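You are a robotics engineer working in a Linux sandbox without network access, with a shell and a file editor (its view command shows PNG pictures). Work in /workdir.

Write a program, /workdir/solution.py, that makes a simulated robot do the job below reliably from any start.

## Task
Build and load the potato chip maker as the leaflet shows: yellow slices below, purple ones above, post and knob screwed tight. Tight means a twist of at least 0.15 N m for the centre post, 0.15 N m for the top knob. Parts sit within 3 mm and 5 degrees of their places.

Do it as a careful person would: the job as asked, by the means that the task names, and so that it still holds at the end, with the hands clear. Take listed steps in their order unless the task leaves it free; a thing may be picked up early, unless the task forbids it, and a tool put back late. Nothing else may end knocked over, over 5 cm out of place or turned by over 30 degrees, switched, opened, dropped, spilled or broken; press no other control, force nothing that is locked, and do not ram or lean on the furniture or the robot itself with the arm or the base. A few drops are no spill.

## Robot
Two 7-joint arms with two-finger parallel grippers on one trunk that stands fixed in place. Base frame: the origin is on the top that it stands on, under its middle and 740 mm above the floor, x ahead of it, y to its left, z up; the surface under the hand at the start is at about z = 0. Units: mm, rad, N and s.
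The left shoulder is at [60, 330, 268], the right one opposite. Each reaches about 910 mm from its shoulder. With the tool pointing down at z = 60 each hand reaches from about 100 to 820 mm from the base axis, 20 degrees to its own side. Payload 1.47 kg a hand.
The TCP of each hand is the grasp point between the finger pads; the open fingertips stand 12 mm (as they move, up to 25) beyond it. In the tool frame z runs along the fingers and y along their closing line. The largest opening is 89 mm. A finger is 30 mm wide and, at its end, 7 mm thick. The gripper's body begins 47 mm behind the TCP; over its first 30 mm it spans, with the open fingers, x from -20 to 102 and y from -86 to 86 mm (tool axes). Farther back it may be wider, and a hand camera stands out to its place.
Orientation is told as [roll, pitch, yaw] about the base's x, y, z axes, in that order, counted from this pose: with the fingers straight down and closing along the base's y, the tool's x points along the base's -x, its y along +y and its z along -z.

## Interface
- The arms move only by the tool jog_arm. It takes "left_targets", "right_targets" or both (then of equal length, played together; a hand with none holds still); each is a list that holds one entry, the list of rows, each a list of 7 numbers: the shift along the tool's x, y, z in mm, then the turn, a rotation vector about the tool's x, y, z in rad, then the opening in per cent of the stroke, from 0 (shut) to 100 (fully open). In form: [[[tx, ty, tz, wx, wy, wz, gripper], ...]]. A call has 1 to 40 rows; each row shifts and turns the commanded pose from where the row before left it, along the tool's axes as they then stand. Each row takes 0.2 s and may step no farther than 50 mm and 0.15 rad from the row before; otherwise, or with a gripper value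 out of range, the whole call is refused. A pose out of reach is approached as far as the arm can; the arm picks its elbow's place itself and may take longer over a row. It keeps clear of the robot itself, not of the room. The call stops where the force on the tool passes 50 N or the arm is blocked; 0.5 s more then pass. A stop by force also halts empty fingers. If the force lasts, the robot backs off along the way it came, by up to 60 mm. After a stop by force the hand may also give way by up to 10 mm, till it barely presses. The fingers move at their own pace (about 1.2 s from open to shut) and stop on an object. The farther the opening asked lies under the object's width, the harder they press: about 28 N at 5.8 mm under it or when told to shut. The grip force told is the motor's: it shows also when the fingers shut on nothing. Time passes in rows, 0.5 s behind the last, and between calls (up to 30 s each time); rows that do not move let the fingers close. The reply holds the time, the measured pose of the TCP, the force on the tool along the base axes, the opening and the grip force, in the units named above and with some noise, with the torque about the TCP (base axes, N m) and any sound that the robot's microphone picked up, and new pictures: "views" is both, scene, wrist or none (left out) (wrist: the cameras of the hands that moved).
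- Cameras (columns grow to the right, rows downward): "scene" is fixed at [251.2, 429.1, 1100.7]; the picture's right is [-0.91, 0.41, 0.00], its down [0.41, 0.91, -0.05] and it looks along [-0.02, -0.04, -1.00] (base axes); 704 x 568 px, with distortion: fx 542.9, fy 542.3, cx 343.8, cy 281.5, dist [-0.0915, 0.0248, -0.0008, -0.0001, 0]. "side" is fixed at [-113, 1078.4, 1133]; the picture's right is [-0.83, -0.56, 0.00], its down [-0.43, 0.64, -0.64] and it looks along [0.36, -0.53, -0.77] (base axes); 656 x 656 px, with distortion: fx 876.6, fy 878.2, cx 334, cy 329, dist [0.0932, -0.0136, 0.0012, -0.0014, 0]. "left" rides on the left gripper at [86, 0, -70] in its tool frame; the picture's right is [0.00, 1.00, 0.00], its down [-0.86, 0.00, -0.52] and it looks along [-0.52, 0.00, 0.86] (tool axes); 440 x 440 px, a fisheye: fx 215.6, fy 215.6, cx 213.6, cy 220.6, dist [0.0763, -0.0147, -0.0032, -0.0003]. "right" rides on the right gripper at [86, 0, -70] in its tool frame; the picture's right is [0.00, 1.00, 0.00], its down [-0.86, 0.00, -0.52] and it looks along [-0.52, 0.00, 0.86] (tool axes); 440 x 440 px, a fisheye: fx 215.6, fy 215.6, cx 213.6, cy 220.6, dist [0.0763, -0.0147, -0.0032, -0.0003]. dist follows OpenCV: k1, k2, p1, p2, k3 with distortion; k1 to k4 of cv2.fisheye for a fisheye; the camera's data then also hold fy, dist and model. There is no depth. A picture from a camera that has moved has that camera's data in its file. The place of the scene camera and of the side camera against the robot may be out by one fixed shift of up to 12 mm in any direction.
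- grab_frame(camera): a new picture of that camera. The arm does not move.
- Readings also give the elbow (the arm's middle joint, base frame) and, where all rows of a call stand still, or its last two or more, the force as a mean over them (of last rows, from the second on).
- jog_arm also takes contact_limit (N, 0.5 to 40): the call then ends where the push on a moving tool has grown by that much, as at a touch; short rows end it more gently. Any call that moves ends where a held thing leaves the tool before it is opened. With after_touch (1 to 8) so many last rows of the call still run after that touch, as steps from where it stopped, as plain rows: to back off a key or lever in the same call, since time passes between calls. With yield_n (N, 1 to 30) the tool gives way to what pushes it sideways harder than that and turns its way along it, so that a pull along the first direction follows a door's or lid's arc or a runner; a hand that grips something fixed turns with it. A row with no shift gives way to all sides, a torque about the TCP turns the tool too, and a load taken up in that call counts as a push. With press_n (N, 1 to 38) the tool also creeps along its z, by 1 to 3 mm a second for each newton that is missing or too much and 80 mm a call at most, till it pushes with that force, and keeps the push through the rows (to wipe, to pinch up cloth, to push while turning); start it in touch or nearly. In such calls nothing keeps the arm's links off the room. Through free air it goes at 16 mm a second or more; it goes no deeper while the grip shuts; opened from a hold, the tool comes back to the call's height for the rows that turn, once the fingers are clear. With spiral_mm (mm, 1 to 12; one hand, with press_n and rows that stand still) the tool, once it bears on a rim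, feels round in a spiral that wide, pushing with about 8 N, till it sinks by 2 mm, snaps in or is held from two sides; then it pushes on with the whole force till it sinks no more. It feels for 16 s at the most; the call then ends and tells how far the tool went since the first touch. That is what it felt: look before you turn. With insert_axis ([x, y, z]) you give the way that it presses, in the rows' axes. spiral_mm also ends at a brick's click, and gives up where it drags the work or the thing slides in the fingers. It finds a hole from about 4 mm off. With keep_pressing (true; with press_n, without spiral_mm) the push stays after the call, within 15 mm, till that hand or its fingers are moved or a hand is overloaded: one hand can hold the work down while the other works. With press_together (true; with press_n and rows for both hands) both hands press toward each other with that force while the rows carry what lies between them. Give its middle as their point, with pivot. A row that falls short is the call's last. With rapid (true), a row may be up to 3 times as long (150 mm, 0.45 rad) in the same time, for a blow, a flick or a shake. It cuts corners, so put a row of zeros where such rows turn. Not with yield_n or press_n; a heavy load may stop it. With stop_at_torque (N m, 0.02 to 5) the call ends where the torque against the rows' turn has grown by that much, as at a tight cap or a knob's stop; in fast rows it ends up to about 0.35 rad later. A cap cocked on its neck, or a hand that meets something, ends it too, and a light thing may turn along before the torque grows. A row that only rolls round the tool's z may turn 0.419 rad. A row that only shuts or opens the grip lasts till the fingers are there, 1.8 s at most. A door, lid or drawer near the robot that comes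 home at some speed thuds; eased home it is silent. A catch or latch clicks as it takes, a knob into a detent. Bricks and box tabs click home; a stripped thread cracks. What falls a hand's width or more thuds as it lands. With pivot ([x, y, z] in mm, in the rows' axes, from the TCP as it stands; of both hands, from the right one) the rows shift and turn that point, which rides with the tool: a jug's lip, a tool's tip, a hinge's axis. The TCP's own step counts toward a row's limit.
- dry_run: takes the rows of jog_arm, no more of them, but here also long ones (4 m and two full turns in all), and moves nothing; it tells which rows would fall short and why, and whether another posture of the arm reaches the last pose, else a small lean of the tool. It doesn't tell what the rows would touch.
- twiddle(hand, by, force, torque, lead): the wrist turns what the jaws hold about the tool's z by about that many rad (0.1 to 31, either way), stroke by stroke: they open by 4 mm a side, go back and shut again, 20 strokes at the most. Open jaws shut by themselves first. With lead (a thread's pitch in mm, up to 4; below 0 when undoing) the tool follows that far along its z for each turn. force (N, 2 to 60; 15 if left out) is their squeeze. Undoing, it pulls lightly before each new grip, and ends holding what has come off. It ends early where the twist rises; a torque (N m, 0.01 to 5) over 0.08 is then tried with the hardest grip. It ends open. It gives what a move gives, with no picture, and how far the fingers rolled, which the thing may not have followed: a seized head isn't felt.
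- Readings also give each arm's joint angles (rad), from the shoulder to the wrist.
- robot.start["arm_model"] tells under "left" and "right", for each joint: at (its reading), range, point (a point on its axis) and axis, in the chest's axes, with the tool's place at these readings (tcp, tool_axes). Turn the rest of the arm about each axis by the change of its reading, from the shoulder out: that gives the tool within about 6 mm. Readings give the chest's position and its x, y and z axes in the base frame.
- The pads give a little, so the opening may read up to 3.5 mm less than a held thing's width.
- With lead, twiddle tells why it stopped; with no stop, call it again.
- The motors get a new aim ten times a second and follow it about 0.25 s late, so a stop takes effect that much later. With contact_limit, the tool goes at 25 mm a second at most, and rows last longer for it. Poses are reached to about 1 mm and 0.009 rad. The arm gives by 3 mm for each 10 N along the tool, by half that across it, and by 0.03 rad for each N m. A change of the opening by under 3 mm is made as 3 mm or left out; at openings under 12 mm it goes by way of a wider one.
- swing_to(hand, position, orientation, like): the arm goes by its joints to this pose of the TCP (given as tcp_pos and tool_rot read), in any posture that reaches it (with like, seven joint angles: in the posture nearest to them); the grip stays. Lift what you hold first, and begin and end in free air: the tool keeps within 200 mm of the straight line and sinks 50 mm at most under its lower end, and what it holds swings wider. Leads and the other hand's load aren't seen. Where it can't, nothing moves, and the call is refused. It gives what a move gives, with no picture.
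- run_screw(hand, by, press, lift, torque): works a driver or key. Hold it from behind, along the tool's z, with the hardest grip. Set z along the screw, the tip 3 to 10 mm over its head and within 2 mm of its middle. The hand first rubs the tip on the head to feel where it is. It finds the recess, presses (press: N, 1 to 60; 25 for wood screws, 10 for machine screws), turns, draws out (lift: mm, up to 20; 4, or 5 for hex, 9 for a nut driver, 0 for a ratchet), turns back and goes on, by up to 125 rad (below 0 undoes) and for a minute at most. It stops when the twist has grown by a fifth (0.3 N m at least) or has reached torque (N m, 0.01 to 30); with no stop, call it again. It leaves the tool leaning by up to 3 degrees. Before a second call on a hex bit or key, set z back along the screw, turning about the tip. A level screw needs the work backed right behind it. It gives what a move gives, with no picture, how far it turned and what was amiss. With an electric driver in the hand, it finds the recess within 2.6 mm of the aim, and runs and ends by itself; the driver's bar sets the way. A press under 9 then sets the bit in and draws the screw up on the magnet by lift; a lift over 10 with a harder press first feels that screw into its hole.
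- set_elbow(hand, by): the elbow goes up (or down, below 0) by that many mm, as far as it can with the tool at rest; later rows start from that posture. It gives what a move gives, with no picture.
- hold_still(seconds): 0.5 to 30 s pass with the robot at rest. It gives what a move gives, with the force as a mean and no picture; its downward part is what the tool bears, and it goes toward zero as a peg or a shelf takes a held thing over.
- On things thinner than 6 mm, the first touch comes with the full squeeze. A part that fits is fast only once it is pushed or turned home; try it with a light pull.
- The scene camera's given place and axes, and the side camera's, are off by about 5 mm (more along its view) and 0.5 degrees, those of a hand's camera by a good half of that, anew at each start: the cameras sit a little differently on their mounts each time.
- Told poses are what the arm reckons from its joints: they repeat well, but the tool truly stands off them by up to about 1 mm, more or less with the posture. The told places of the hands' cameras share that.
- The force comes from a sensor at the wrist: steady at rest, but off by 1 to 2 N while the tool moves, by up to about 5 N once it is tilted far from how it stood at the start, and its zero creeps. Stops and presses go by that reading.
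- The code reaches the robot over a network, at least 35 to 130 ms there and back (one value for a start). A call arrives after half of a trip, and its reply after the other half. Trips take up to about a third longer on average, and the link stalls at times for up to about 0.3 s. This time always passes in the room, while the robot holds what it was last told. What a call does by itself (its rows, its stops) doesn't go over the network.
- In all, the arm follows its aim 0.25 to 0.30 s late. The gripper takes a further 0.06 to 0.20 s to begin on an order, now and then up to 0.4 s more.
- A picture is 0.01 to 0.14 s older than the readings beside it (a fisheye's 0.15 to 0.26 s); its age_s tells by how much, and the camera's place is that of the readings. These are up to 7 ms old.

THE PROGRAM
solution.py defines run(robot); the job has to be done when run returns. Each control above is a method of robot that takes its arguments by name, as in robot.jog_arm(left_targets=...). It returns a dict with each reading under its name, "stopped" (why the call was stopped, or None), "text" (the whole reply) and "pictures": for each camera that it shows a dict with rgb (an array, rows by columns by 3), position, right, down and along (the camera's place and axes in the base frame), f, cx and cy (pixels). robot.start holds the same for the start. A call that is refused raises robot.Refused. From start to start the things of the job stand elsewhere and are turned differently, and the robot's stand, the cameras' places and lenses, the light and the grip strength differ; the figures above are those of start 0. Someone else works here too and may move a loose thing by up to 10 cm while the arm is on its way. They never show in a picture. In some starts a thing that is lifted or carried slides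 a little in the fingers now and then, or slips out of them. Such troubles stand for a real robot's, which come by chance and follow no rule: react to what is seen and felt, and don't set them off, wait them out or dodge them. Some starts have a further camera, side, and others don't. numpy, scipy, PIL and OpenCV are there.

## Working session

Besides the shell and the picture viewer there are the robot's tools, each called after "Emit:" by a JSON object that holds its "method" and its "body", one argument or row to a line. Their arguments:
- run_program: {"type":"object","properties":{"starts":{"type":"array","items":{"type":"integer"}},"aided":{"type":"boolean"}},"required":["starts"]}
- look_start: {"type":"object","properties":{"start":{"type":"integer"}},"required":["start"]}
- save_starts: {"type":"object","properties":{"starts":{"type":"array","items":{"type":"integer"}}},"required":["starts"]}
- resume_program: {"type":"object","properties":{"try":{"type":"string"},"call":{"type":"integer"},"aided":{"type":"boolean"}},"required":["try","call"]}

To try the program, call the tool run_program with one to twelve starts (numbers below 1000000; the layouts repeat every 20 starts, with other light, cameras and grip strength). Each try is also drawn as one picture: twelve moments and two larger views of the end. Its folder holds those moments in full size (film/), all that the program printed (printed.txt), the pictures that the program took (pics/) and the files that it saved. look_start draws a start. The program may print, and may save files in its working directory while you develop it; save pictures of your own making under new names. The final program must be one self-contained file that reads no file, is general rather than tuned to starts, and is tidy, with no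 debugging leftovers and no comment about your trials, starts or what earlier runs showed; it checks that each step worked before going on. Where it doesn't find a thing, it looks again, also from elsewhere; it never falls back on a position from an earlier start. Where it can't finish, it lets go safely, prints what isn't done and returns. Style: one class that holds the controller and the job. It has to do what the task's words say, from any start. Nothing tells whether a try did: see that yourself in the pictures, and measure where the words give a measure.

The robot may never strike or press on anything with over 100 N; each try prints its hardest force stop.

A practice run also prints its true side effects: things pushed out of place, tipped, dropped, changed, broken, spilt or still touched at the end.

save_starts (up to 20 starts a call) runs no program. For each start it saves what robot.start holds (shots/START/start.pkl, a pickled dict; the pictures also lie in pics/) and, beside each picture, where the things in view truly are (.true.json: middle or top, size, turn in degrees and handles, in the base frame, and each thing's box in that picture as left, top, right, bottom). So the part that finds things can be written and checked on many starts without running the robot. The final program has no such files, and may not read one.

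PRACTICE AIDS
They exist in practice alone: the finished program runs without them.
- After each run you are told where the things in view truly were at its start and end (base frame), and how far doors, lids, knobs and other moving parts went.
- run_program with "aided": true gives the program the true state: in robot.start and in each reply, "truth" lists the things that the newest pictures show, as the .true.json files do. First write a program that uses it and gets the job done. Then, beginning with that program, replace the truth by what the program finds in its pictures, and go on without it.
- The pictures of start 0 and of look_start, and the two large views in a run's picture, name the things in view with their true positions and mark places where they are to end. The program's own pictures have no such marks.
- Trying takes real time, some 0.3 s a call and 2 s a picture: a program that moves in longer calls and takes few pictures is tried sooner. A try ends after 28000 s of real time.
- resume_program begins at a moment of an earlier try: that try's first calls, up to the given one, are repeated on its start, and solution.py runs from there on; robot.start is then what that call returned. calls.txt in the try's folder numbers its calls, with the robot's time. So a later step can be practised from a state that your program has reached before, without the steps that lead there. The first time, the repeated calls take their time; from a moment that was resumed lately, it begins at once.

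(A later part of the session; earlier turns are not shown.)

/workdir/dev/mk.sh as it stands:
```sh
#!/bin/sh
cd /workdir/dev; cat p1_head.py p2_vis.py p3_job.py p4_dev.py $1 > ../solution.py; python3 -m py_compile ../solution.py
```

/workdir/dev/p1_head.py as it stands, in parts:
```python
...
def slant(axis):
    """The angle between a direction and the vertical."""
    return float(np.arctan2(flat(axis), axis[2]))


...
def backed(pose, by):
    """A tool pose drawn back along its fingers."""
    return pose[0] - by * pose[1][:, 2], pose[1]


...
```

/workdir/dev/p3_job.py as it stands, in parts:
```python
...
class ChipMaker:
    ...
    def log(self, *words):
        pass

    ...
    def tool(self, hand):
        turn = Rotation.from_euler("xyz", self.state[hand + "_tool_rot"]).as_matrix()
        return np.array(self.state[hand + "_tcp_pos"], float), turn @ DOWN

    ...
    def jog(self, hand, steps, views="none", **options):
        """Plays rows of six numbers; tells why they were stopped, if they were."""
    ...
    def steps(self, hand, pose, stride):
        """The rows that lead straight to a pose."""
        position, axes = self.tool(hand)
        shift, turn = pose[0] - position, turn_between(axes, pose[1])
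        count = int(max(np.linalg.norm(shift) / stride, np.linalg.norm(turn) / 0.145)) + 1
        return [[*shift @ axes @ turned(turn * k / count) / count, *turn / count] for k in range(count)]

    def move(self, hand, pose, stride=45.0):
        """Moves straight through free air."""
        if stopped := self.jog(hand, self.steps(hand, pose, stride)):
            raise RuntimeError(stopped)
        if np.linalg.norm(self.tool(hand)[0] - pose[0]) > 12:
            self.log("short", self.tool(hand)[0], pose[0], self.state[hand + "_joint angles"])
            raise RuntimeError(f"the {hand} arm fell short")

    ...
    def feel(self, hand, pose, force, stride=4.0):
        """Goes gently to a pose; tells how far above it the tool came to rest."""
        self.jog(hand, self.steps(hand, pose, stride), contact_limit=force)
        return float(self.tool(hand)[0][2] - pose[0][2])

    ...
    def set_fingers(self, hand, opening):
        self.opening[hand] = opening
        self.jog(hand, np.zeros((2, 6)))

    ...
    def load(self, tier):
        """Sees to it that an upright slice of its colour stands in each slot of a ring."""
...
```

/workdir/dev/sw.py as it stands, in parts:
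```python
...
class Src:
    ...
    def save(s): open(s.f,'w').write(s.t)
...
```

Emit:
{"method": "run_program", "body": {
  "starts": [980,981,982,983,984,985,986,987,988,989,997,998],
  "aided": true
}}

```text
start 980: the program ran to its end; ended at 931 s after 626 calls; force stops 0; side effects: none; picture: runs/128_start980/film.png
truly, at the start (base frame, mm): drip dish middle [322.0, 311.0, 21.0], turned 58.0 degrees; slotted ring middle [239.0, -54.0, 13.0], turned -89.0 degrees; yellow potato slice middle [214.0, 578.0, 28.0], turned -93.0 degrees; yellow potato slice middle [258.0, 576.0, 28.0], turned -93.0 degrees; yellow potato slice middle [302.0, 574.0, 28.0], turned -93.0 degrees; yellow potato slice middle [345.0, 571.0, 28.0], turned -93.0 degrees; yellow potato slice middle [389.0, 569.0, 28.0], turned -93.0 degrees; yellow potato slice middle [433.0, 567.0, 28.0], turned -93.0 degrees; slotted ring middle [389.0, 37.0, 13.0], turned -89.0 degrees; purple potato slice middle [218.0, 658.0, 28.0], turned -93.0 degrees; purple potato slice middle [262.0, 656.0, 28.0], turned -93.0 degrees; purple potato slice middle [306.0, 654.0, 28.0], turned -93.0 degrees; purple potato slice middle [350.0, 651.0, 28.0], turned -93.0 degrees; purple potato slice middle [394.0, 649.0, 28.0], turned -93.0 degrees; purple potato slice middle [438.0, 646.0, 28.0], turned -93.0 degrees; centre post middle [405.0, -93.0, 49.0], turned 91.0 degrees
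truly, at the end (base frame, mm): drip dish middle [322.0, 311.0, 21.0], turned 59.0 degrees; slotted ring middle [323.0, 312.0, 19.0], turned -32.0 degrees; yellow potato slice middle [366.0, 285.0, 35.0], turned 147.0 degrees; yellow potato slice middle [368.0, 336.0, 35.0], turned -153.0 degrees; yellow potato slice middle [324.0, 362.0, 35.0], turned -92.0 degrees; yellow potato slice middle [280.0, 289.0, 35.0], turned -152.0 degrees; yellow potato slice middle [282.0, 338.0, 35.0], turned 148.0 degrees; slotted ring middle [321.0, 312.0, 95.0], turned -31.0 degrees; purple potato slice middle [365.0, 286.0, 111.0], turned 149.0 degrees; purple potato slice middle [366.0, 338.0, 111.0], turned -152.0 degrees; purple potato slice middle [321.0, 262.0, 111.0], turned 89.0 degrees; purple potato slice middle [322.0, 363.0, 111.0], turned -91.0 degrees; purple potato slice middle [279.0, 289.0, 111.0], turned -151.0 degrees; purple potato slice middle [280.0, 337.0, 111.0], turned 148.0 degrees; top knob middle [322.0, 311.0, 118.0], turned 137.0 degrees; maze leaflet middle [585.0, 270.0, 833.0], turned -90.0 degrees
The post is tight at 0.41 N m.
before 8 8 8 8 8 8 
ring on 8 8 8 8 8 8 skew 10
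Setback: the upper ring has turned on its stud.
ring on 8 8 8 8 - 8 skew 4
knob on 8 8 8 8 - 8 skew 4
The knob is tight at 0.32 N m.
tight 8 8 8 8 - 8 skew 1
end 8 8 8 8 - 8 skew 1
seen 0l:0 1l:-0 4l:1 5l:-1

start 981: the program ran to its end; ended at 1034 s after 651 calls; force stops 0; side effects: none; picture: runs/128_start981/film.png
truly, at the start (base frame, mm): drip dish middle [347.0, 353.0, 21.0], turned 86.0 degrees; slotted ring middle [247.0, -131.0, 13.0], turned -84.0 degrees; yellow potato slice middle [212.0, 646.0, 28.0], turned -104.0 degrees; yellow potato slice middle [255.0, 636.0, 28.0], turned -104.0 degrees; yellow potato slice middle [298.0, 625.0, 28.0], turned -104.0 degrees; yellow potato slice middle [340.0, 614.0, 28.0], turned -104.0 degrees; yellow potato slice middle [383.0, 603.0, 28.0], turned -104.0 degrees; yellow potato slice middle [426.0, 593.0, 28.0], turned -104.0 degrees; slotted ring middle [387.0, -26.0, 13.0], turned -84.0 degrees; purple potato slice middle [232.0, 724.0, 28.0], turned -104.0 degrees; purple potato slice middle [275.0, 713.0, 28.0], turned -104.0 degrees; purple potato slice middle [317.0, 703.0, 28.0], turned -104.0 degrees; purple potato slice middle [360.0, 692.0, 28.0], turned -104.0 degrees; purple potato slice middle [403.0, 681.0, 28.0], turned -104.0 degrees; purple potato slice middle [445.0, 670.0, 28.0], turned -104.0 degrees; centre post middle [415.0, -154.0, 49.0], turned 96.0 degrees
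truly, at the end (base frame, mm): drip dish middle [346.0, 354.0, 21.0], turned 86.0 degrees; slotted ring middle [347.0, 354.0, 95.0], turned -24.0 degrees; yellow potato slice middle [387.0, 385.0, 35.0], turned -144.0 degrees; yellow potato slice middle [341.0, 405.0, 35.0], turned -84.0 degrees; yellow potato slice middle [306.0, 326.0, 35.0], turned -144.0 degrees; yellow potato slice middle [301.0, 375.0, 35.0], turned 156.0 degrees; slotted ring middle [346.0, 355.0, 19.0], turned -24.0 degrees; purple potato slice middle [394.0, 334.0, 111.0], turned 156.0 degrees; purple potato slice middle [387.0, 384.0, 111.0], turned -144.0 degrees; purple potato slice middle [352.0, 304.0, 111.0], turned 96.0 degrees; purple potato slice middle [341.0, 402.0, 111.0], turned -84.0 degrees; purple potato slice middle [307.0, 325.0, 111.0], turned -144.0 degrees; purple potato slice middle [300.0, 375.0, 111.0], turned 156.0 degrees; top knob middle [346.0, 354.0, 118.0], turned 139.0 degrees; maze leaflet middle [585.0, 270.0, 833.0], turned -90.0 degrees
The post is tight at 0.37 N m.
before 8 8 8 8 8 8 
ring on 8 8 8 8 8 8 skew 4
knob on 8 8 8 8 - 11 skew 4
The knob is tight at 0.34 N m.
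tight 8 8 8 8 - 11 skew 0
Setback: the purple slice slipped out of the fingers.
Setback: the purple slice slipped out of the fingers.
end 8 8 8 8 8 11 skew 0
seen 0l:2 1l:1 3r:1 4r:-0 5l:-9 5l:-8 5l:-8

start 982: the program ran to its end; ended at 1031 s after 647 calls; force stops 0; side effects: none; picture: runs/128_start982/film.png
truly, at the start (base frame, mm): drip dish middle [326.0, -33.0, 21.0], turned -166.0 degrees; slotted ring middle [243.0, -446.0, 13.0], turned -79.0 degrees; yellow potato slice middle [217.0, 248.0, 28.0], turned -85.0 degrees; yellow potato slice middle [261.0, 252.0, 28.0], turned -85.0 degrees; yellow potato slice middle [305.0, 256.0, 28.0], turned -85.0 degrees; yellow potato slice middle [349.0, 259.0, 28.0], turned -85.0 degrees; yellow potato slice middle [393.0, 263.0, 28.0], turned -85.0 degrees; yellow potato slice middle [437.0, 267.0, 28.0], turned -85.0 degrees; slotted ring middle [373.0, -329.0, 13.0], turned -79.0 degrees; purple potato slice middle [211.0, 328.0, 28.0], turned -85.0 degrees; purple potato slice middle [254.0, 332.0, 28.0], turned -85.0 degrees; purple potato slice middle [298.0, 335.0, 28.0], turned -85.0 degrees; purple potato slice middle [342.0, 339.0, 28.0], turned -85.0 degrees; purple potato slice middle [386.0, 343.0, 28.0], turned -85.0 degrees; purple potato slice middle [430.0, 346.0, 28.0], turned -85.0 degrees; centre post middle [412.0, -453.0, 49.0], turned 101.0 degrees
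truly, at the end (base frame, mm): drip dish middle [326.0, -32.0, 21.0], turned -166.0 degrees; slotted ring middle [326.0, -32.0, 19.0], turned 37.0 degrees; yellow potato slice middle [374.0, -52.0, 35.0], turned -23.0 degrees; yellow potato slice middle [366.0, -1.0, 35.0], turned 36.0 degrees; yellow potato slice middle [280.0, -12.0, 35.0], turned -23.0 degrees; yellow potato slice middle [321.0, 18.0, 35.0], turned -83.0 degrees; slotted ring middle [325.0, -33.0, 95.0], turned -23.0 degrees; purple potato slice middle [331.0, -83.0, 111.0], turned 97.0 degrees; purple potato slice middle [372.0, -52.0, 111.0], turned -23.0 degrees; purple potato slice middle [283.0, -64.0, 111.0], turned 37.0 degrees; purple potato slice middle [363.0, -3.0, 111.0], turned 37.0 degrees; purple potato slice middle [277.0, -12.0, 111.0], turned -23.0 degrees; purple potato slice middle [319.0, 18.0, 111.0], turned -83.0 degrees; centre post middle [326.0, -32.0, 72.0], turned -179.0 degrees; top knob middle [326.0, -32.0, 118.0], turned -175.0 degrees
The post is tight at 0.29 N m.
before 8 8 8 23 8 8 
ring on 8 8 8 23 8 8 skew 5
Setback: the fingers missed the knob.
knob on 8 8 - - 8 8 skew 5
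The knob is tight at 0.31 N m.
tight 8 8 - - 8 8 skew 0
end 8 8 - - 8 8 skew 0
seen 0l:-2 1l:1 2l:-3 3l:0 4l:-1 5l:-2

start 983: the program ran to its end; ended at 903 s after 563 calls; force stops 0; side effects: none; picture: runs/128_start983/film.png
truly, at the start (base frame, mm): drip dish middle [284.0, 331.0, 21.0], turned -132.0 degrees; slotted ring middle [181.0, -161.0, 13.0], turned -89.0 degrees; yellow potato slice middle [178.0, 624.0, 28.0], turned -96.0 degrees; yellow potato slice middle [222.0, 619.0, 28.0], turned -96.0 degrees; yellow potato slice middle [265.0, 615.0, 28.0], turned -96.0 degrees; yellow potato slice middle [309.0, 610.0, 28.0], turned -96.0 degrees; yellow potato slice middle [353.0, 606.0, 28.0], turned -96.0 degrees; yellow potato slice middle [397.0, 601.0, 28.0], turned -96.0 degrees; slotted ring middle [329.0, -68.0, 13.0], turned -89.0 degrees; purple potato slice middle [186.0, 704.0, 28.0], turned -96.0 degrees; purple potato slice middle [230.0, 699.0, 28.0], turned -96.0 degrees; purple potato slice middle [274.0, 694.0, 28.0], turned -96.0 degrees; purple potato slice middle [317.0, 690.0, 28.0], turned -96.0 degrees; purple potato slice middle [361.0, 685.0, 28.0], turned -96.0 degrees; purple potato slice middle [405.0, 681.0, 28.0], turned -96.0 degrees; centre post middle [346.0, -198.0, 49.0], turned 91.0 degrees
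truly, at the end (base frame, mm): drip dish middle [284.0, 331.0, 21.0], turned -132.0 degrees; slotted ring middle [284.0, 332.0, 19.0], turned -28.0 degrees; yellow potato slice middle [329.0, 308.0, 35.0], turned 152.0 degrees; yellow potato slice middle [328.0, 359.0, 35.0], turned -149.0 degrees; yellow potato slice middle [283.0, 383.0, 35.0], turned -88.0 degrees; yellow potato slice middle [240.0, 305.0, 35.0], turned -148.0 degrees; yellow potato slice middle [239.0, 356.0, 35.0], turned 151.0 degrees; slotted ring middle [284.0, 331.0, 95.0], turned -26.0 degrees; purple potato slice middle [331.0, 309.0, 111.0], turned 154.0 degrees; purple potato slice middle [327.0, 360.0, 111.0], turned -146.0 degrees; purple potato slice middle [288.0, 280.0, 111.0], turned 94.0 degrees; purple potato slice middle [281.0, 382.0, 111.0], turned -86.0 degrees; purple potato slice middle [244.0, 304.0, 111.0], turned -146.0 degrees; purple potato slice middle [241.0, 353.0, 111.0], turned 154.0 degrees; top knob middle [284.0, 331.0, 118.0], turned 110.0 degrees; maze leaflet middle [535.0, 270.0, 833.0], turned -90.0 degrees
The post is tight at 0.30 N m.
before 8 8 9 19 8 8 
ring on 8 8 9 19 - 8 skew 5
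knob on 8 8 9 9 - 8 skew 5
The knob is tight at 0.29 N m.
tight 8 8 8 9 - 8 skew 1
end 8 8 8 9 - 8 skew 2
seen 0l:2 1l:1 4l:-2 5l:-1

start 984: the program ran to its end; ended at 1014 s after 636 calls; force stops 0; side effects: none; picture: runs/128_start984/film.png
truly, at the start (base frame, mm): drip dish middle [342.0, 1.0, 21.0], turned -159.0 degrees; slotted ring middle [269.0, -412.0, 13.0], turned -92.0 degrees; yellow potato slice middle [224.0, 361.0, 28.0], turned -108.0 degrees; yellow potato slice middle [266.0, 347.0, 28.0], turned -108.0 degrees; yellow potato slice middle [308.0, 334.0, 28.0], turned -108.0 degrees; yellow potato slice middle [350.0, 321.0, 28.0], turned -108.0 degrees; yellow potato slice middle [392.0, 307.0, 28.0], turned -108.0 degrees; yellow potato slice middle [433.0, 294.0, 28.0], turned -108.0 degrees; slotted ring middle [422.0, -327.0, 13.0], turned -92.0 degrees; purple potato slice middle [248.0, 437.0, 28.0], turned -108.0 degrees; purple potato slice middle [290.0, 424.0, 28.0], turned -108.0 degrees; purple potato slice middle [332.0, 410.0, 28.0], turned -108.0 degrees; purple potato slice middle [374.0, 397.0, 28.0], turned -108.0 degrees; purple potato slice middle [416.0, 383.0, 28.0], turned -108.0 degrees; purple potato slice middle [458.0, 370.0, 28.0], turned -108.0 degrees; centre post middle [432.0, -458.0, 49.0], turned 88.0 degrees
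truly, at the end (base frame, mm): drip dish middle [342.0, 3.0, 21.0], turned -160.0 degrees; slotted ring middle [342.0, 3.0, 95.0], turned -18.0 degrees; slotted ring middle [342.0, 3.0, 19.0], turned -20.0 degrees; purple potato slice middle [353.0, -44.0, 111.0], turned 103.0 degrees; purple potato slice middle [391.0, -12.0, 111.0], turned 162.0 degrees; purple potato slice middle [304.0, -30.0, 111.0], turned 42.0 degrees; purple potato slice middle [380.0, 38.0, 111.0], turned -137.0 degrees; purple potato slice middle [296.0, 18.0, 111.0], turned 162.0 degrees; purple potato slice middle [332.0, 50.0, 111.0], turned 102.0 degrees; top knob middle [342.0, 3.0, 118.0], turned 75.0 degrees
The post is tight at 0.34 N m.
before 8 8 8 19 8 8 
ring on 8 8 8 19 8 8 skew 4
knob on - - 8 - - - skew 4
The knob is tight at 0.28 N m.
tight - - 8 - - - skew 2
end 8 8 8 20 - 8 skew 2
seen 0r:-1 1r:1 2l:2 3l:0 4l:-1 5l:-0

start 985: the program ran to its end; ended at 904 s after 591 calls; force stops 0; side effects: none; picture: runs/128_start985/film.png
truly, at the start (base frame, mm): drip dish middle [281.0, 147.0, 21.0], turned 54.0 degrees; slotted ring middle [234.0, -209.0, 13.0], turned -93.0 degrees; yellow potato slice middle [173.0, 512.0, 28.0], turned -98.0 degrees; yellow potato slice middle [217.0, 506.0, 28.0], turned -98.0 degrees; yellow potato slice middle [260.0, 500.0, 28.0], turned -98.0 degrees; yellow potato slice middle [304.0, 494.0, 28.0], turned -98.0 degrees; yellow potato slice middle [348.0, 488.0, 28.0], turned -98.0 degrees; yellow potato slice middle [391.0, 482.0, 28.0], turned -98.0 degrees; slotted ring middle [390.0, -128.0, 13.0], turned -93.0 degrees; purple potato slice middle [184.0, 591.0, 28.0], turned -98.0 degrees; purple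 potato slice middle [228.0, 585.0, 28.0], turned -98.0 degrees; purple potato slice middle [271.0, 579.0, 28.0], turned -98.0 degrees; purple potato slice middle [315.0, 573.0, 28.0], turned -98.0 degrees; purple potato slice middle [358.0, 567.0, 28.0], turned -98.0 degrees; purple potato slice middle [402.0, 561.0, 28.0], turned -98.0 degrees; centre post middle [397.0, -259.0, 49.0], turned 87.0 degrees
truly, at the end (base frame, mm): drip dish middle [281.0, 147.0, 21.0], turned 54.0 degrees; slotted ring middle [282.0, 147.0, 95.0], turned -66.0 degrees; yellow potato slice middle [251.0, 106.0, 35.0], turned 52.0 degrees; yellow potato slice middle [314.0, 186.0, 35.0], turned -129.0 degrees; yellow potato slice middle [234.0, 153.0, 35.0], turned 171.0 degrees; yellow potato slice middle [265.0, 191.0, 35.0], turned 111.0 degrees; slotted ring middle [282.0, 146.0, 19.0], turned -69.0 degrees; purple potato slice middle [303.0, 100.0, 111.0], turned 114.0 degrees; purple potato slice middle [332.0, 142.0, 111.0], turned 174.0 degrees; purple potato slice middle [252.0, 105.0, 111.0], turned 54.0 degrees; purple potato slice middle [312.0, 189.0, 111.0], turned -125.0 degrees; purple potato slice middle [233.0, 152.0, 111.0], turned 175.0 degrees; purple potato slice middle [262.0, 191.0, 111.0], turned 114.0 degrees; top knob middle [281.0, 147.0, 118.0], turned 78.0 degrees
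The post is tight at 0.30 N m.
before 8 7 8 8 8 8 
ring on 8 7 8 8 8 8 skew 6
knob on 8 7 8 - - - skew 6
The knob is tight at 0.29 N m.
tight 8 7 8 - - - skew 3
end 8 7 8 8 - - skew 3
seen 0l:1 3l:-0 4l:0 5l:-2

start 986: the program ran to its end; ended at 972 s after 626 calls; force stops 0; side effects: none; picture: runs/128_start986/film.png
truly, at the start (base frame, mm): drip dish middle [289.0, -122.0, 21.0], turned 165.0 degrees; slotted ring middle [158.0, -586.0, 13.0], turned -104.0 degrees; yellow potato slice middle [190.0, 77.0, 28.0], turned -92.0 degrees; yellow potato slice middle [234.0, 75.0, 28.0], turned -92.0 degrees; yellow potato slice middle [278.0, 74.0, 28.0], turned -92.0 degrees; yellow potato slice middle [322.0, 73.0, 28.0], turned -92.0 degrees; yellow potato slice middle [366.0, 72.0, 28.0], turned -92.0 degrees; yellow potato slice middle [410.0, 71.0, 28.0], turned -92.0 degrees; slotted ring middle [325.0, -535.0, 13.0], turned -104.0 degrees; purple potato slice middle [192.0, 157.0, 28.0], turned -92.0 degrees; purple potato slice middle [236.0, 155.0, 28.0], turned -92.0 degrees; purple potato slice middle [280.0, 154.0, 28.0], turned -92.0 degrees; purple potato slice middle [324.0, 153.0, 28.0], turned -92.0 degrees; purple potato slice middle [368.0, 152.0, 28.0], turned -92.0 degrees; purple potato slice middle [412.0, 151.0, 28.0], turned -92.0 degrees; centre post middle [308.0, -665.0, 49.0], turned 76.0 degrees
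truly, at the end (base frame, mm): drip dish middle [288.0, -122.0, 21.0], turned 166.0 degrees; slotted ring middle [289.0, -122.0, 19.0], turned 28.0 degrees; yellow potato slice middle [287.0, -170.0, 35.0], turned -93.0 degrees; yellow potato slice middle [243.0, -145.0, 35.0], turned 27.0 degrees; yellow potato slice middle [246.0, -94.0, 35.0], turned -32.0 degrees; slotted ring middle [289.0, -122.0, 95.0], turned -32.0 degrees; purple potato slice middle [288.0, -171.0, 111.0], turned -92.0 degrees; purple potato slice middle [331.0, -148.0, 111.0], turned -33.0 degrees; purple potato slice middle [243.0, -146.0, 111.0], turned 28.0 degrees; purple potato slice middle [332.0, -100.0, 111.0], turned 27.0 degrees; purple potato slice middle [245.0, -94.0, 111.0], turned -32.0 degrees; purple potato slice middle [291.0, -70.0, 111.0], turned -93.0 degrees; top knob middle [288.0, -122.0, 118.0], turned 154.0 degrees; maze leaflet middle [535.0, -230.0, 833.0], turned -90.0 degrees
The post is tight at 0.35 N m.
before 8 8 8 8 8 8 
ring on 8 8 8 8 8 8 skew 3
knob on 8 - 8 8 8 - skew 4
The knob is tight at 0.29 N m.
tight - 8 8 - - - skew -1
end 8 8 8 - - - skew 0
seen 0l:-0 2r:0 3r:0 4r:-0 5r:1

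start 987: the program ran to its end; ended at 1099 s after 738 calls; force stops 0; side effects: none; picture: runs/128_start987/film.png
truly, at the start (base frame, mm): drip dish middle [338.0, -75.0, 21.0], turned -14.0 degrees; slotted ring middle [259.0, -514.0, 13.0], turned -85.0 degrees; yellow potato slice middle [215.0, 209.0, 28.0], turned -83.0 degrees; yellow potato slice middle [259.0, 215.0, 28.0], turned -83.0 degrees; yellow potato slice middle [302.0, 220.0, 28.0], turned -83.0 degrees; yellow potato slice middle [346.0, 225.0, 28.0], turned -83.0 degrees; yellow potato slice middle [390.0, 231.0, 28.0], turned -83.0 degrees; yellow potato slice middle [433.0, 236.0, 28.0], turned -83.0 degrees; slotted ring middle [401.0, -412.0, 13.0], turned -85.0 degrees; purple potato slice middle [205.0, 288.0, 28.0], turned -83.0 degrees; purple potato slice middle [249.0, 294.0, 28.0], turned -83.0 degrees; purple potato slice middle [292.0, 299.0, 28.0], turned -83.0 degrees; purple potato slice middle [336.0, 305.0, 28.0], turned -83.0 degrees; purple potato slice middle [380.0, 310.0, 28.0], turned -83.0 degrees; purple potato slice middle [423.0, 316.0, 28.0], turned -83.0 degrees; centre post middle [427.0, -540.0, 49.0], turned 95.0 degrees
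truly, at the end (base frame, mm): drip dish middle [338.0, -75.0, 21.0], turned -14.0 degrees; slotted ring middle [338.0, -75.0, 19.0], turned 36.0 degrees; yellow potato slice middle [297.0, -103.0, 35.0], turned 36.0 degrees; yellow potato slice middle [291.0, -53.0, 35.0], turned -24.0 degrees; yellow potato slice middle [333.0, -25.0, 35.0], turned -84.0 degrees; slotted ring middle [339.0, -74.0, 95.0], turned -85.0 degrees; purple potato slice middle [345.0, -124.0, 111.0], turned 95.0 degrees; purple potato slice middle [386.0, -96.0, 111.0], turned -25.0 degrees; purple potato slice middle [297.0, -104.0, 111.0], turned 36.0 degrees; purple potato slice middle [380.0, -45.0, 111.0], turned 35.0 degrees; purple potato slice middle [293.0, -52.0, 111.0], turned -25.0 degrees; purple potato slice middle [335.0, -23.0, 111.0], turned -85.0 degrees; top knob middle [338.0, -75.0, 118.0], turned 139.0 degrees
Setback: the yellow slice slipped out of the fingers.
Setback: the yellow slice slipped out of the fingers.
The post is tight at 0.35 N m.
before 8 8 8 8 8 8 
ring on 8 8 8 8 8 8 skew 4
knob on 8 8 8 - - - skew 4
The knob is tight at 0.38 N m.
tight 8 8 8 - - - skew -1
Setback: the purple slice slipped out of the fingers.
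end 8 8 8 - - - skew -1
seen 0l:-1 1l:1 3r:0 4r:-3 5r:-2

start 988: the program ran to its end; ended at 1107 s after 725 calls; force stops 0; side effects: none; picture: runs/128_start988/film.png
truly, at the start (base frame, mm): drip dish middle [330.0, -1.0, 21.0], turned 86.0 degrees; slotted ring middle [234.0, -375.0, 13.0], turned -87.0 degrees; yellow potato slice middle [245.0, 340.0, 28.0], turned -82.0 degrees; yellow potato slice middle [289.0, 346.0, 28.0], turned -82.0 degrees; yellow potato slice middle [332.0, 352.0, 28.0], turned -82.0 degrees; yellow potato slice middle [376.0, 358.0, 28.0], turned -82.0 degrees; yellow potato slice middle [419.0, 364.0, 28.0], turned -82.0 degrees; yellow potato slice middle [463.0, 369.0, 28.0], turned -82.0 degrees; slotted ring middle [380.0, -278.0, 13.0], turned -87.0 degrees; purple potato slice middle [234.0, 419.0, 28.0], turned -82.0 degrees; purple potato slice middle [278.0, 425.0, 28.0], turned -82.0 degrees; purple potato slice middle [321.0, 431.0, 28.0], turned -82.0 degrees; purple potato slice middle [365.0, 437.0, 28.0], turned -82.0 degrees; purple potato slice middle [409.0, 443.0, 28.0], turned -82.0 degrees; purple potato slice middle [452.0, 449.0, 28.0], turned -82.0 degrees; centre post middle [401.0, -407.0, 49.0], turned 93.0 degrees
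truly, at the end (base frame, mm): drip dish middle [330.0, 1.0, 21.0], turned 85.0 degrees; slotted ring middle [330.0, 2.0, 19.0], turned -21.0 degrees; yellow potato slice middle [370.0, 34.0, 35.0], turned 38.0 degrees; yellow potato slice middle [290.0, -31.0, 35.0], turned -141.0 degrees; yellow potato slice middle [283.0, 21.0, 35.0], turned -21.0 degrees; yellow potato slice middle [323.0, 51.0, 35.0], turned -81.0 degrees; slotted ring middle [330.0, 1.0, 95.0], turned -22.0 degrees; purple potato slice middle [377.0, -18.0, 111.0], turned -22.0 degrees; purple potato slice middle [337.0, -50.0, 111.0], turned 97.0 degrees; purple potato slice middle [369.0, 32.0, 111.0], turned -142.0 degrees; purple potato slice middle [290.0, -31.0, 111.0], turned 38.0 degrees; purple potato slice middle [322.0, 49.0, 111.0], turned 99.0 degrees; purple potato slice middle [284.0, 19.0, 111.0], turned 158.0 degrees; top knob middle [330.0, 1.0, 118.0], turned 76.0 degrees
Setback: the yellow slice slipped out of the fingers.
Setback: the yellow slice slipped out of the fingers.
Setback: the yellow slice slipped out of the fingers.
The post is tight at 0.37 N m.
before 8 8 8 8 8 37 
ring on 8 8 8 8 8 37 skew 4
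knob on 8 8 8 8 - - skew 4
The knob is tight at 0.32 N m.
tight 8 8 8 8 - - skew -1
Setback: the purple slice slipped out of the fingers.
end 8 8 8 8 - - skew -1
seen 0r:1 1r:-1 2r:-1 3l:1 4l:-1 5l:1

start 989: the program ran to its end; ended at 947 s after 614 calls; force stops 0; side effects: none; picture: runs/128_start989/film.png
truly, at the start (base frame, mm): drip dish middle [357.0, 194.0, 21.0], turned -19.0 degrees; slotted ring middle [270.0, -244.0, 13.0], turned -100.0 degrees; yellow potato slice middle [225.0, 488.0, 28.0], turned -101.0 degrees; yellow potato slice middle [269.0, 480.0, 28.0], turned -101.0 degrees; yellow potato slice middle [312.0, 471.0, 28.0], turned -101.0 degrees; yellow potato slice middle [355.0, 463.0, 28.0], turned -101.0 degrees; yellow potato slice middle [398.0, 455.0, 28.0], turned -101.0 degrees; yellow potato slice middle [442.0, 447.0, 28.0], turned -101.0 degrees; slotted ring middle [434.0, -182.0, 13.0], turned -100.0 degrees; purple potato slice middle [240.0, 566.0, 28.0], turned -101.0 degrees; purple potato slice middle [284.0, 558.0, 28.0], turned -101.0 degrees; purple potato slice middle [327.0, 550.0, 28.0], turned -101.0 degrees; purple potato slice middle [370.0, 542.0, 28.0], turned -101.0 degrees; purple potato slice middle [413.0, 534.0, 28.0], turned -101.0 degrees; purple potato slice middle [457.0, 525.0, 28.0], turned -101.0 degrees; centre post middle [425.0, -313.0, 49.0], turned 80.0 degrees
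truly, at the end (base frame, mm): drip dish middle [357.0, 195.0, 21.0], turned -20.0 degrees; slotted ring middle [358.0, 195.0, 95.0], turned -57.0 degrees; yellow potato slice middle [336.0, 149.0, 35.0], turned 64.0 degrees; yellow potato slice middle [379.0, 241.0, 35.0], turned -115.0 degrees; yellow potato slice middle [308.0, 190.0, 35.0], turned -175.0 degrees; yellow potato slice middle [330.0, 234.0, 35.0], turned 125.0 degrees; slotted ring middle [358.0, 195.0, 19.0], turned -55.0 degrees; purple potato slice middle [409.0, 197.0, 111.0], turned -177.0 degrees; purple potato slice middle [385.0, 152.0, 111.0], turned 123.0 degrees; purple potato slice middle [381.0, 240.0, 111.0], turned -117.0 degrees; purple potato slice middle [334.0, 149.0, 111.0], turned 63.0 degrees; purple potato slice middle [331.0, 235.0, 111.0], turned 123.0 degrees; purple potato slice middle [309.0, 193.0, 111.0], turned -177.0 degrees; centre post middle [357.0, 195.0, 72.0], turned 129.0 degrees; top knob middle [357.0, 195.0, 118.0], turned 94.0 degrees
The post is tight at 0.29 N m.
before 8 8 8 8 8 8 
ring on 8 8 8 8 8 8 skew 5
knob on 8 8 8 8 8 8 skew 5
The knob is tight at 0.31 N m.
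tight 8 8 8 8 - 8 skew -2
end 8 8 8 8 8 - skew -2
seen 0l:2 2r:1 3l:4 4l:2 5l:3

start 997: the program ran to its end; ended at 968 s after 594 calls; force stops 0; side effects: none; picture: runs/128_start997/film.png
truly, at the start (base frame, mm): drip dish middle [362.0, -145.0, 21.0], turned -93.0 degrees; slotted ring middle [225.0, -593.0, 13.0], turned -83.0 degrees; yellow potato slice middle [232.0, 170.0, 28.0], turned -99.0 degrees; yellow potato slice middle [276.0, 163.0, 28.0], turned -99.0 degrees; yellow potato slice middle [319.0, 156.0, 28.0], turned -99.0 degrees; yellow potato slice middle [363.0, 149.0, 28.0], turned -99.0 degrees; yellow potato slice middle [406.0, 142.0, 28.0], turned -99.0 degrees; yellow potato slice middle [450.0, 135.0, 28.0], turned -99.0 degrees; slotted ring middle [363.0, -486.0, 13.0], turned -83.0 degrees; purple potato slice middle [245.0, 249.0, 28.0], turned -99.0 degrees; purple potato slice middle [289.0, 242.0, 28.0], turned -99.0 degrees; purple potato slice middle [332.0, 235.0, 28.0], turned -99.0 degrees; purple potato slice middle [375.0, 228.0, 28.0], turned -99.0 degrees; purple potato slice middle [419.0, 221.0, 28.0], turned -99.0 degrees; purple potato slice middle [462.0, 214.0, 28.0], turned -99.0 degrees; centre post middle [393.0, -613.0, 49.0], turned 97.0 degrees
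truly, at the end (base frame, mm): drip dish middle [361.0, -145.0, 21.0], turned -94.0 degrees; slotted ring middle [361.0, -144.0, 19.0], turned -28.0 degrees; yellow potato slice middle [403.0, -118.0, 35.0], turned 31.0 degrees; yellow potato slice middle [319.0, -170.0, 35.0], turned 32.0 degrees; yellow potato slice middle [360.0, -93.0, 35.0], turned -88.0 degrees; yellow potato slice middle [319.0, -121.0, 35.0], turned -28.0 degrees; slotted ring middle [361.0, -144.0, 95.0], turned -32.0 degrees; purple potato slice middle [401.0, -170.0, 111.0], turned -33.0 degrees; purple potato slice middle [358.0, -193.0, 111.0], turned -93.0 degrees; purple potato slice middle [403.0, -121.0, 111.0], turned 27.0 degrees; purple potato slice middle [315.0, -168.0, 111.0], turned 27.0 degrees; purple potato slice middle [364.0, -92.0, 111.0], turned -92.0 degrees; purple potato slice middle [318.0, -116.0, 111.0], turned -32.0 degrees; centre post middle [361.0, -145.0, 72.0], turned 147.0 degrees; top knob middle [361.0, -145.0, 118.0], turned 145.0 degrees
The post is tight at 0.32 N m.
before 8 8 8 8 8 8 
ring on 8 8 8 8 - 8 skew 5
knob on 8 8 8 8 - - skew 5
The knob is tight at 0.28 N m.
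tight 8 8 8 8 - - skew -4
end 8 8 8 8 - - skew -4
seen 0r:1 1r:2 2r:0 4r:1 5r:-0

start 998: the program ran to its end; ended at 999 s after 637 calls; force stops 0; side effects: none; picture: runs/128_start998/film.png
truly, at the start (base frame, mm): drip dish middle [343.0, 99.0, 21.0], turned 169.0 degrees; slotted ring middle [255.0, -406.0, 13.0], turned -92.0 degrees; yellow potato slice middle [244.0, 330.0, 28.0], turned -86.0 degrees; yellow potato slice middle [288.0, 333.0, 28.0], turned -86.0 degrees; yellow potato slice middle [332.0, 337.0, 28.0], turned -86.0 degrees; yellow potato slice middle [376.0, 340.0, 28.0], turned -86.0 degrees; yellow potato slice middle [419.0, 343.0, 28.0], turned -86.0 degrees; yellow potato slice middle [463.0, 347.0, 28.0], turned -86.0 degrees; slotted ring middle [407.0, -321.0, 13.0], turned -92.0 degrees; purple potato slice middle [238.0, 410.0, 28.0], turned -86.0 degrees; purple potato slice middle [282.0, 413.0, 28.0], turned -86.0 degrees; purple potato slice middle [326.0, 416.0, 28.0], turned -86.0 degrees; purple potato slice middle [370.0, 420.0, 28.0], turned -86.0 degrees; purple potato slice middle [413.0, 423.0, 28.0], turned -86.0 degrees; purple potato slice middle [457.0, 426.0, 28.0], turned -86.0 degrees; centre post middle [418.0, -451.0, 49.0], turned 88.0 degrees
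truly, at the end (base frame, mm): drip dish middle [342.0, 99.0, 21.0], turned 170.0 degrees; slotted ring middle [342.0, 100.0, 19.0], turned -9.0 degrees; yellow potato slice middle [373.0, 139.0, 35.0], turned 52.0 degrees; yellow potato slice middle [312.0, 62.0, 35.0], turned -129.0 degrees; yellow potato slice middle [292.0, 107.0, 35.0], turned -9.0 degrees; yellow potato slice middle [324.0, 147.0, 35.0], turned -69.0 degrees; slotted ring middle [342.0, 99.0, 95.0], turned -13.0 degrees; purple potato slice middle [389.0, 88.0, 111.0], turned 168.0 degrees; purple potato slice middle [358.0, 50.0, 111.0], turned 107.0 degrees; purple potato slice middle [378.0, 136.0, 111.0], turned -133.0 degrees; purple potato slice middle [308.0, 61.0, 111.0], turned 47.0 degrees; purple potato slice middle [329.0, 145.0, 111.0], turned 107.0 degrees; purple potato slice middle [296.0, 110.0, 111.0], turned 167.0 degrees; centre post middle [342.0, 99.0, 72.0], turned 168.0 degrees; top knob middle [342.0, 99.0, 118.0], turned 99.0 degrees
Setback: the yellow slice slipped out of the fingers.
The post is tight at 0.33 N m.
before 8 8 8 8 37 8 
ring on 8 8 8 - 37 8 skew 4
knob on 8 8 11 - - 11 skew 4
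The knob is tight at 0.37 N m.
tight 8 8 11 - - 11 skew -4
end 8 8 8 8 - 8 skew -4
seen 0r:3 1r:-0 2l:-9 2l:2 3l:-1 4l:-2 5l:7 5l:-1
```

```bash
cd /workdir && for s in 981 998; do echo == $s; awk '/STEP screw knob/{f=1} f' runs/128_start$s/log.txt | head -14 | cut -c1-220; done; grep covered runs/128_start981/log.txt | grep -v STEP;  awk '/STEP straighten_covered 5/{f=1} f' runs/128_start981/log.txt | head -12 | cut -c1-250; python3 - <<'E'
from PIL import Image, ImageDraw
import pickle,cv2,re
ns=[int(m) for m in re.findall(r'\[(\d+) [\d.]+\] covered [45]',open('runs/128_start981/log.txt').read())]
im=Image.new('RGB',(4*380,380))
for i,n in enumerate(ns[:4]):
    d=pickle.load(open(f'runs/128_start981/c{n:03d}.pkl','rb')); p=list(d['pictures'].values())[0]; a=cv2.imdecode(p['rgb'],1)
    q=Image.fromarray(a[160:310,139:289]).resize((380,380),Image.BICUBIC); ImageDraw.Draw(q).text((5,5),str(n),fill=(255,255,0)); im.paste(q,(i*380,0))
im.save('/tmp/c.png')
E
```

```text
== 981
[277 456.0] STEP screw knob
[284 467.1] confirm knob [217.9  -2.6   3.1] 0.0 1.0 0.88
[289 473.2] grab knob left miss [-0.5  1.  -0.2] [1.086, 0.075, 0.04, 2.632, -0.007, 0.426, 0.084]
[290 474.9] width 27.6 28.2 [0.2, 0.4, 0.7]
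[295 481.5] in hand knob [-0.2  0.  -0.5] [-0.  -0.3  0. ] 0.46 0.86
[295 481.5] see ring 1 [345.5 354.3  86. ] 41.4 0.69 0.85
[297 486.7]   jog_arm {'stopped': "stopped in row 18 (left hand): the force on the tool changed by as much as was asked"}
[298 488.1]   jog_arm {'stopped': "stopped in row 4 (left hand): the force on the tool changed by as much as was asked"}
[298 488.1] lower 6.83 0.0 [ 1.1   0.24 -6.82]
[298 488.1] tip knob -1.17 [0.1, 0.0, 0.7]
[301 490.9] in hand knob [ 0.1  0.  -0.8] [-0.  -0.4 -0. ] 0.46 0.81
[301 490.9] see ring 1 [345.6 354.4  85.9] 41.5 0.69 0.84
[305 495.9]   jog_arm {'stopped': "stopped in row 7 (left hand): the force on the tool changed by as much as was asked"}
[306 497.2]   jog_arm {'stopped': "stopped in row 4 (left hand): the force on the tool changed by as much as was asked"}
== 998
[302 490.0] STEP screw knob
[314 511.7] confirm knob [ 243.6 -275.6    4.1] 0.0 1.0 1.0
[319 517.5] grab knob left miss [ 0.1 -0.1 -0. ] [1.251, 0.782, 0.033, 1.482, -0.031, 0.878, 0.25]
[320 519.1] width 27.1 27.7 [0.6, -0.7, 0.0]
[325 525.6] in hand knob [ 0.4 -0.   0.6] [ 0.  -0.4  0. ] 0.45 0.88
[325 525.6] see ring 1 [342.3  98.3  86.3] 116.0 0.69 0.93
[327 530.2]   jog_arm {'stopped': "stopped in row 16 (left hand): the force on the tool changed by as much as was asked"}
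[328 531.6]   jog_arm {'stopped': "stopped in row 4 (left hand): the force on the tool changed by as much as was asked"}
[328 531.6] lower 9.0 0.0 [ 0.09  0.18 -9.  ]
[328 531.6] tip knob 1.0 [0.1, -0.5, 0.4]
[331 534.3] in hand knob [ 0.5 -0.   0.5] [ 0.  -0.2  0. ] 0.45 0.93
[331 534.3] see ring 1 [342.3  98.5  86.3] 116.0 0.69 0.92
[336 540.5]   jog_arm {'stopped': "stopped in row 10 (left hand): the force on the tool changed by as much as was asked"}
[337 541.9]   jog_arm {'stopped': "stopped in row 3 (left hand): the force on the tool changed by as much as was asked"}
[434 735.4] covered 0 left 0.06 2.24
[438 741.0] covered 1 left -0.69 1.06
[447 758.7] covered 3 right -0.03 1.26
[451 768.1] covered 4 right 0.69 -0.01
[460 784.7] covered 5 left -2.34 -8.96
[465 789.9] covered 5 left -2.33 -8.04
[470 795.5] covered 5 left -2.25 -7.95
[451 768.1] STEP straighten_covered 5
[460 784.7] covered 5 left -2.34 -8.96
[463 787.8]   jog_arm {'stopped': "stopped in row 2 (left hand): the force on the tool changed by as much as was asked"}
[465 789.9] covered 5 left -2.33 -8.04
[468 793.4]   jog_arm {'stopped': "stopped in row 4 (left hand): the force on the tool changed by as much as was asked"}
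[470 795.5] covered 5 left -2.25 -7.95
[474 799.8]   jog_arm {'stopped': "stopped in row 4 (left hand): the force on the tool changed by as much as was asked"}
[475 801.0] STEP load 1
[478 805.6] see ring 1 [346.  354.7  85.9] 35.6 1.0 0.82
[478 805.6] leans [None, None, None, None, None, None]
[480 810.3] confirm rack [327.5 656.4   0.7] 75.7 1.0 0.99
[480 810.3] stock ------pppppp
```

View /tmp/c.png

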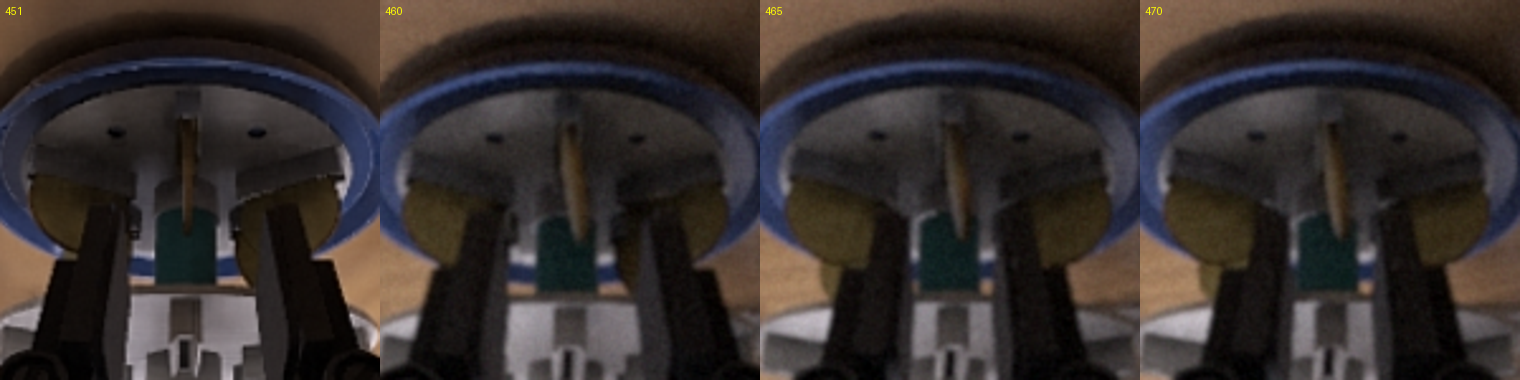

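```bash
cd /workdir && grep -E " (78[0-9])\.[0-9] s" runs/128_start981/calls.txt; cat p1 2>/dev/null; cat > dev/h_probe.py <<'E'


def dev_hook(job):
    def probe():
        hand = 'left'; job.opening[hand] = 18.0; job.parked = {'right'}
        job.set_fingers(hand, 18.0)
        start = job.tool(hand); print('start', start[0], np.degrees(slant(-start[1][:, 2])), job.state[hand + '_joint angles'])
        F = lambda: np.array(job.state[hand + '_contact_force'])
        for d in range(35, 61, 3):
            stop = job.jog(hand, job.steps(hand, backed(start, -d), 20)); f = F()
            job.jog(hand, np.zeros((2, 6)))
            print(d, stop, f, F(), job.state[hand + '_moment'])
        for limit in (2, 3, 4):
            for stride in (4, 2):
                job.move(hand, backed(start, -35))
                left = job.feel(hand, backed(start, -60), limit, stride); print(limit, stride, round(left, 1), (job.state['stopped'] or '')[:20], F())
        job.move(hand, start)
    job.plan = lambda: [('p', probe)]
    job.skew = lambda: 0
E
sh dev/mk.sh h_probe.py
```

```text
474 782.7 s swing_to
475 783.8 s jog_arm
476 784.7 s jog_arm
477 785.8 s jog_arm
478 786.6 s jog_arm
479 787.8 s jog_arm
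480 789.0 s jog_arm
481 789.9 s jog_arm
```

Emit:
{"method": "resume_program", "body": {
  "try": "128_start981",
  "call": 476,
  "aided": true
}}

```text
start 981: the program ran to its end; ended at 834 s after 36 calls; force stops 0; side effects: none; picture: runs/129_start981/film.png
truly, at the start (base frame, mm): drip dish middle [347.0, 353.0, 21.0], turned 86.0 degrees; slotted ring middle [247.0, -131.0, 13.0], turned -84.0 degrees; yellow potato slice middle [212.0, 646.0, 28.0], turned -104.0 degrees; yellow potato slice middle [255.0, 636.0, 28.0], turned -104.0 degrees; yellow potato slice middle [298.0, 625.0, 28.0], turned -104.0 degrees; yellow potato slice middle [340.0, 614.0, 28.0], turned -104.0 degrees; yellow potato slice middle [383.0, 603.0, 28.0], turned -104.0 degrees; yellow potato slice middle [426.0, 593.0, 28.0], turned -104.0 degrees; slotted ring middle [387.0, -26.0, 13.0], turned -84.0 degrees; purple potato slice middle [232.0, 724.0, 28.0], turned -104.0 degrees; purple potato slice middle [275.0, 713.0, 28.0], turned -104.0 degrees; purple potato slice middle [317.0, 703.0, 28.0], turned -104.0 degrees; purple potato slice middle [360.0, 692.0, 28.0], turned -104.0 degrees; purple potato slice middle [403.0, 681.0, 28.0], turned -104.0 degrees; purple potato slice middle [445.0, 670.0, 28.0], turned -104.0 degrees; centre post middle [415.0, -154.0, 49.0], turned 96.0 degrees
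truly, at the end (base frame, mm): drip dish middle [346.0, 354.0, 21.0], turned 86.0 degrees; slotted ring middle [347.0, 354.0, 95.0], turned -24.0 degrees; yellow potato slice middle [387.0, 385.0, 35.0], turned -144.0 degrees; yellow potato slice middle [391.0, 332.0, 35.0], turned 157.0 degrees; yellow potato slice middle [351.0, 304.0, 35.0], turned 96.0 degrees; yellow potato slice middle [341.0, 405.0, 35.0], turned -84.0 degrees; yellow potato slice middle [306.0, 326.0, 35.0], turned -144.0 degrees; yellow potato slice middle [301.0, 375.0, 35.0], turned 156.0 degrees; slotted ring middle [346.0, 355.0, 19.0], turned -24.0 degrees; purple potato slice middle [232.0, 724.0, 28.0], turned -104.0 degrees; purple potato slice middle [275.0, 713.0, 28.0], turned -104.0 degrees; purple potato slice middle [317.0, 703.0, 28.0], turned -104.0 degrees; purple potato slice middle [360.0, 692.0, 28.0], turned -104.0 degrees; purple potato slice middle [403.0, 681.0, 28.0], turned -104.0 degrees; purple potato slice middle [445.0, 670.0, 28.0], turned -104.0 degrees; centre post middle [346.0, 354.0, 72.0], turned 144.0 degrees
start [447.6 308.9 109.9] 24.29652022156553 [0.117, 0.211, 0.0, 2.114, -0.119, 1.229, -0.225]
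35 None [-0.3 -0.5  1.4] [-0.5  0.1  1.6] [-0.01, -0.12, 0.0]
38 None [-1.1  0.   3.1] [-1.   0.1  2.8] [-0.1, -0.31, -0.03]
41 None [-1.4 -0.5  4. ] [-1.4 -0.5  3.9] [-0.09, -0.44, -0.11]
44 None [-0.8 -0.6  2.7] [-0.7 -0.8  2.7] [-0.01, -0.26, -0.1]
47 None [-0.5 -0.2  2.1] [-0.6 -0.1  1.9] [-0.03, -0.16, -0.02]
50 None [-0.6 -0.2  2.7] [-0.6 -0.1  2.3] [-0.03, -0.21, -0.02]
53 None [-0.7 -1.   1.6] [-0.8 -0.4  1.4] [0.0, -0.11, -0.08]
56 None [-0.4 -0.5  1.9] [-0.4 -0.3  2.2] [-0.04, -0.18, -0.04]
59 None [-0.4 -0.1  1.4] [-0.6  0.1  1.3] [0.0, -0.06, 0.0]
2 4 1.9 stopped in row 7 (le [ 0.7 -0.1  0.2]
2 2 -0.7  [ 0.8 -0.2  0.6]
3 4 5.8 stopped in row 7 (le [0.5 0.  0.2]
3 2 5.0 stopped in row 12 (l [ 0.5 -0.2  0.4]
4 4 0.3 stopped in row 7 (le [ 0.4 -0.1  0.5]
4 2 -0.6  [ 0.6 -0.3  0.3]
```

```bash
cd /workdir && python3 - <<'E'
from PIL import Image
import glob, json
ims=[]
for n in (1,9,17):
    f=glob.glob(f'shots/{n}/pics/000_side.png') or glob.glob(f'shots/{n}/pics/000_scene.png'); ims.append(Image.open(f[0]).resize((520,520)))
    for c in ('scene','side','left','right'):
        try: print(n,c,[(t['name'],t['centre'],t['size'],t['yaw'],t['tilt']) for t in json.load(open(f'shots/{n}/pics/000_{c}.true.json'))['things'] if 'slice' not in t['name'] and 'ring' not in t['name'] and 'post' not in t['name'] and 'knob' not in t['name']and 'dish' not in t['name']])
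        except Exception: pass
im=Image.new('RGB',(1560,520))
for i,p in enumerate(ims): im.paste(p,(520*i,0))
im.save('/tmp/c.png')
E
```

```text
1 scene []
1 side []
1 left []
1 right []
9 scene []
9 side []
9 left []
9 right []
17 scene []
17 side []
17 left []
17 right []
```

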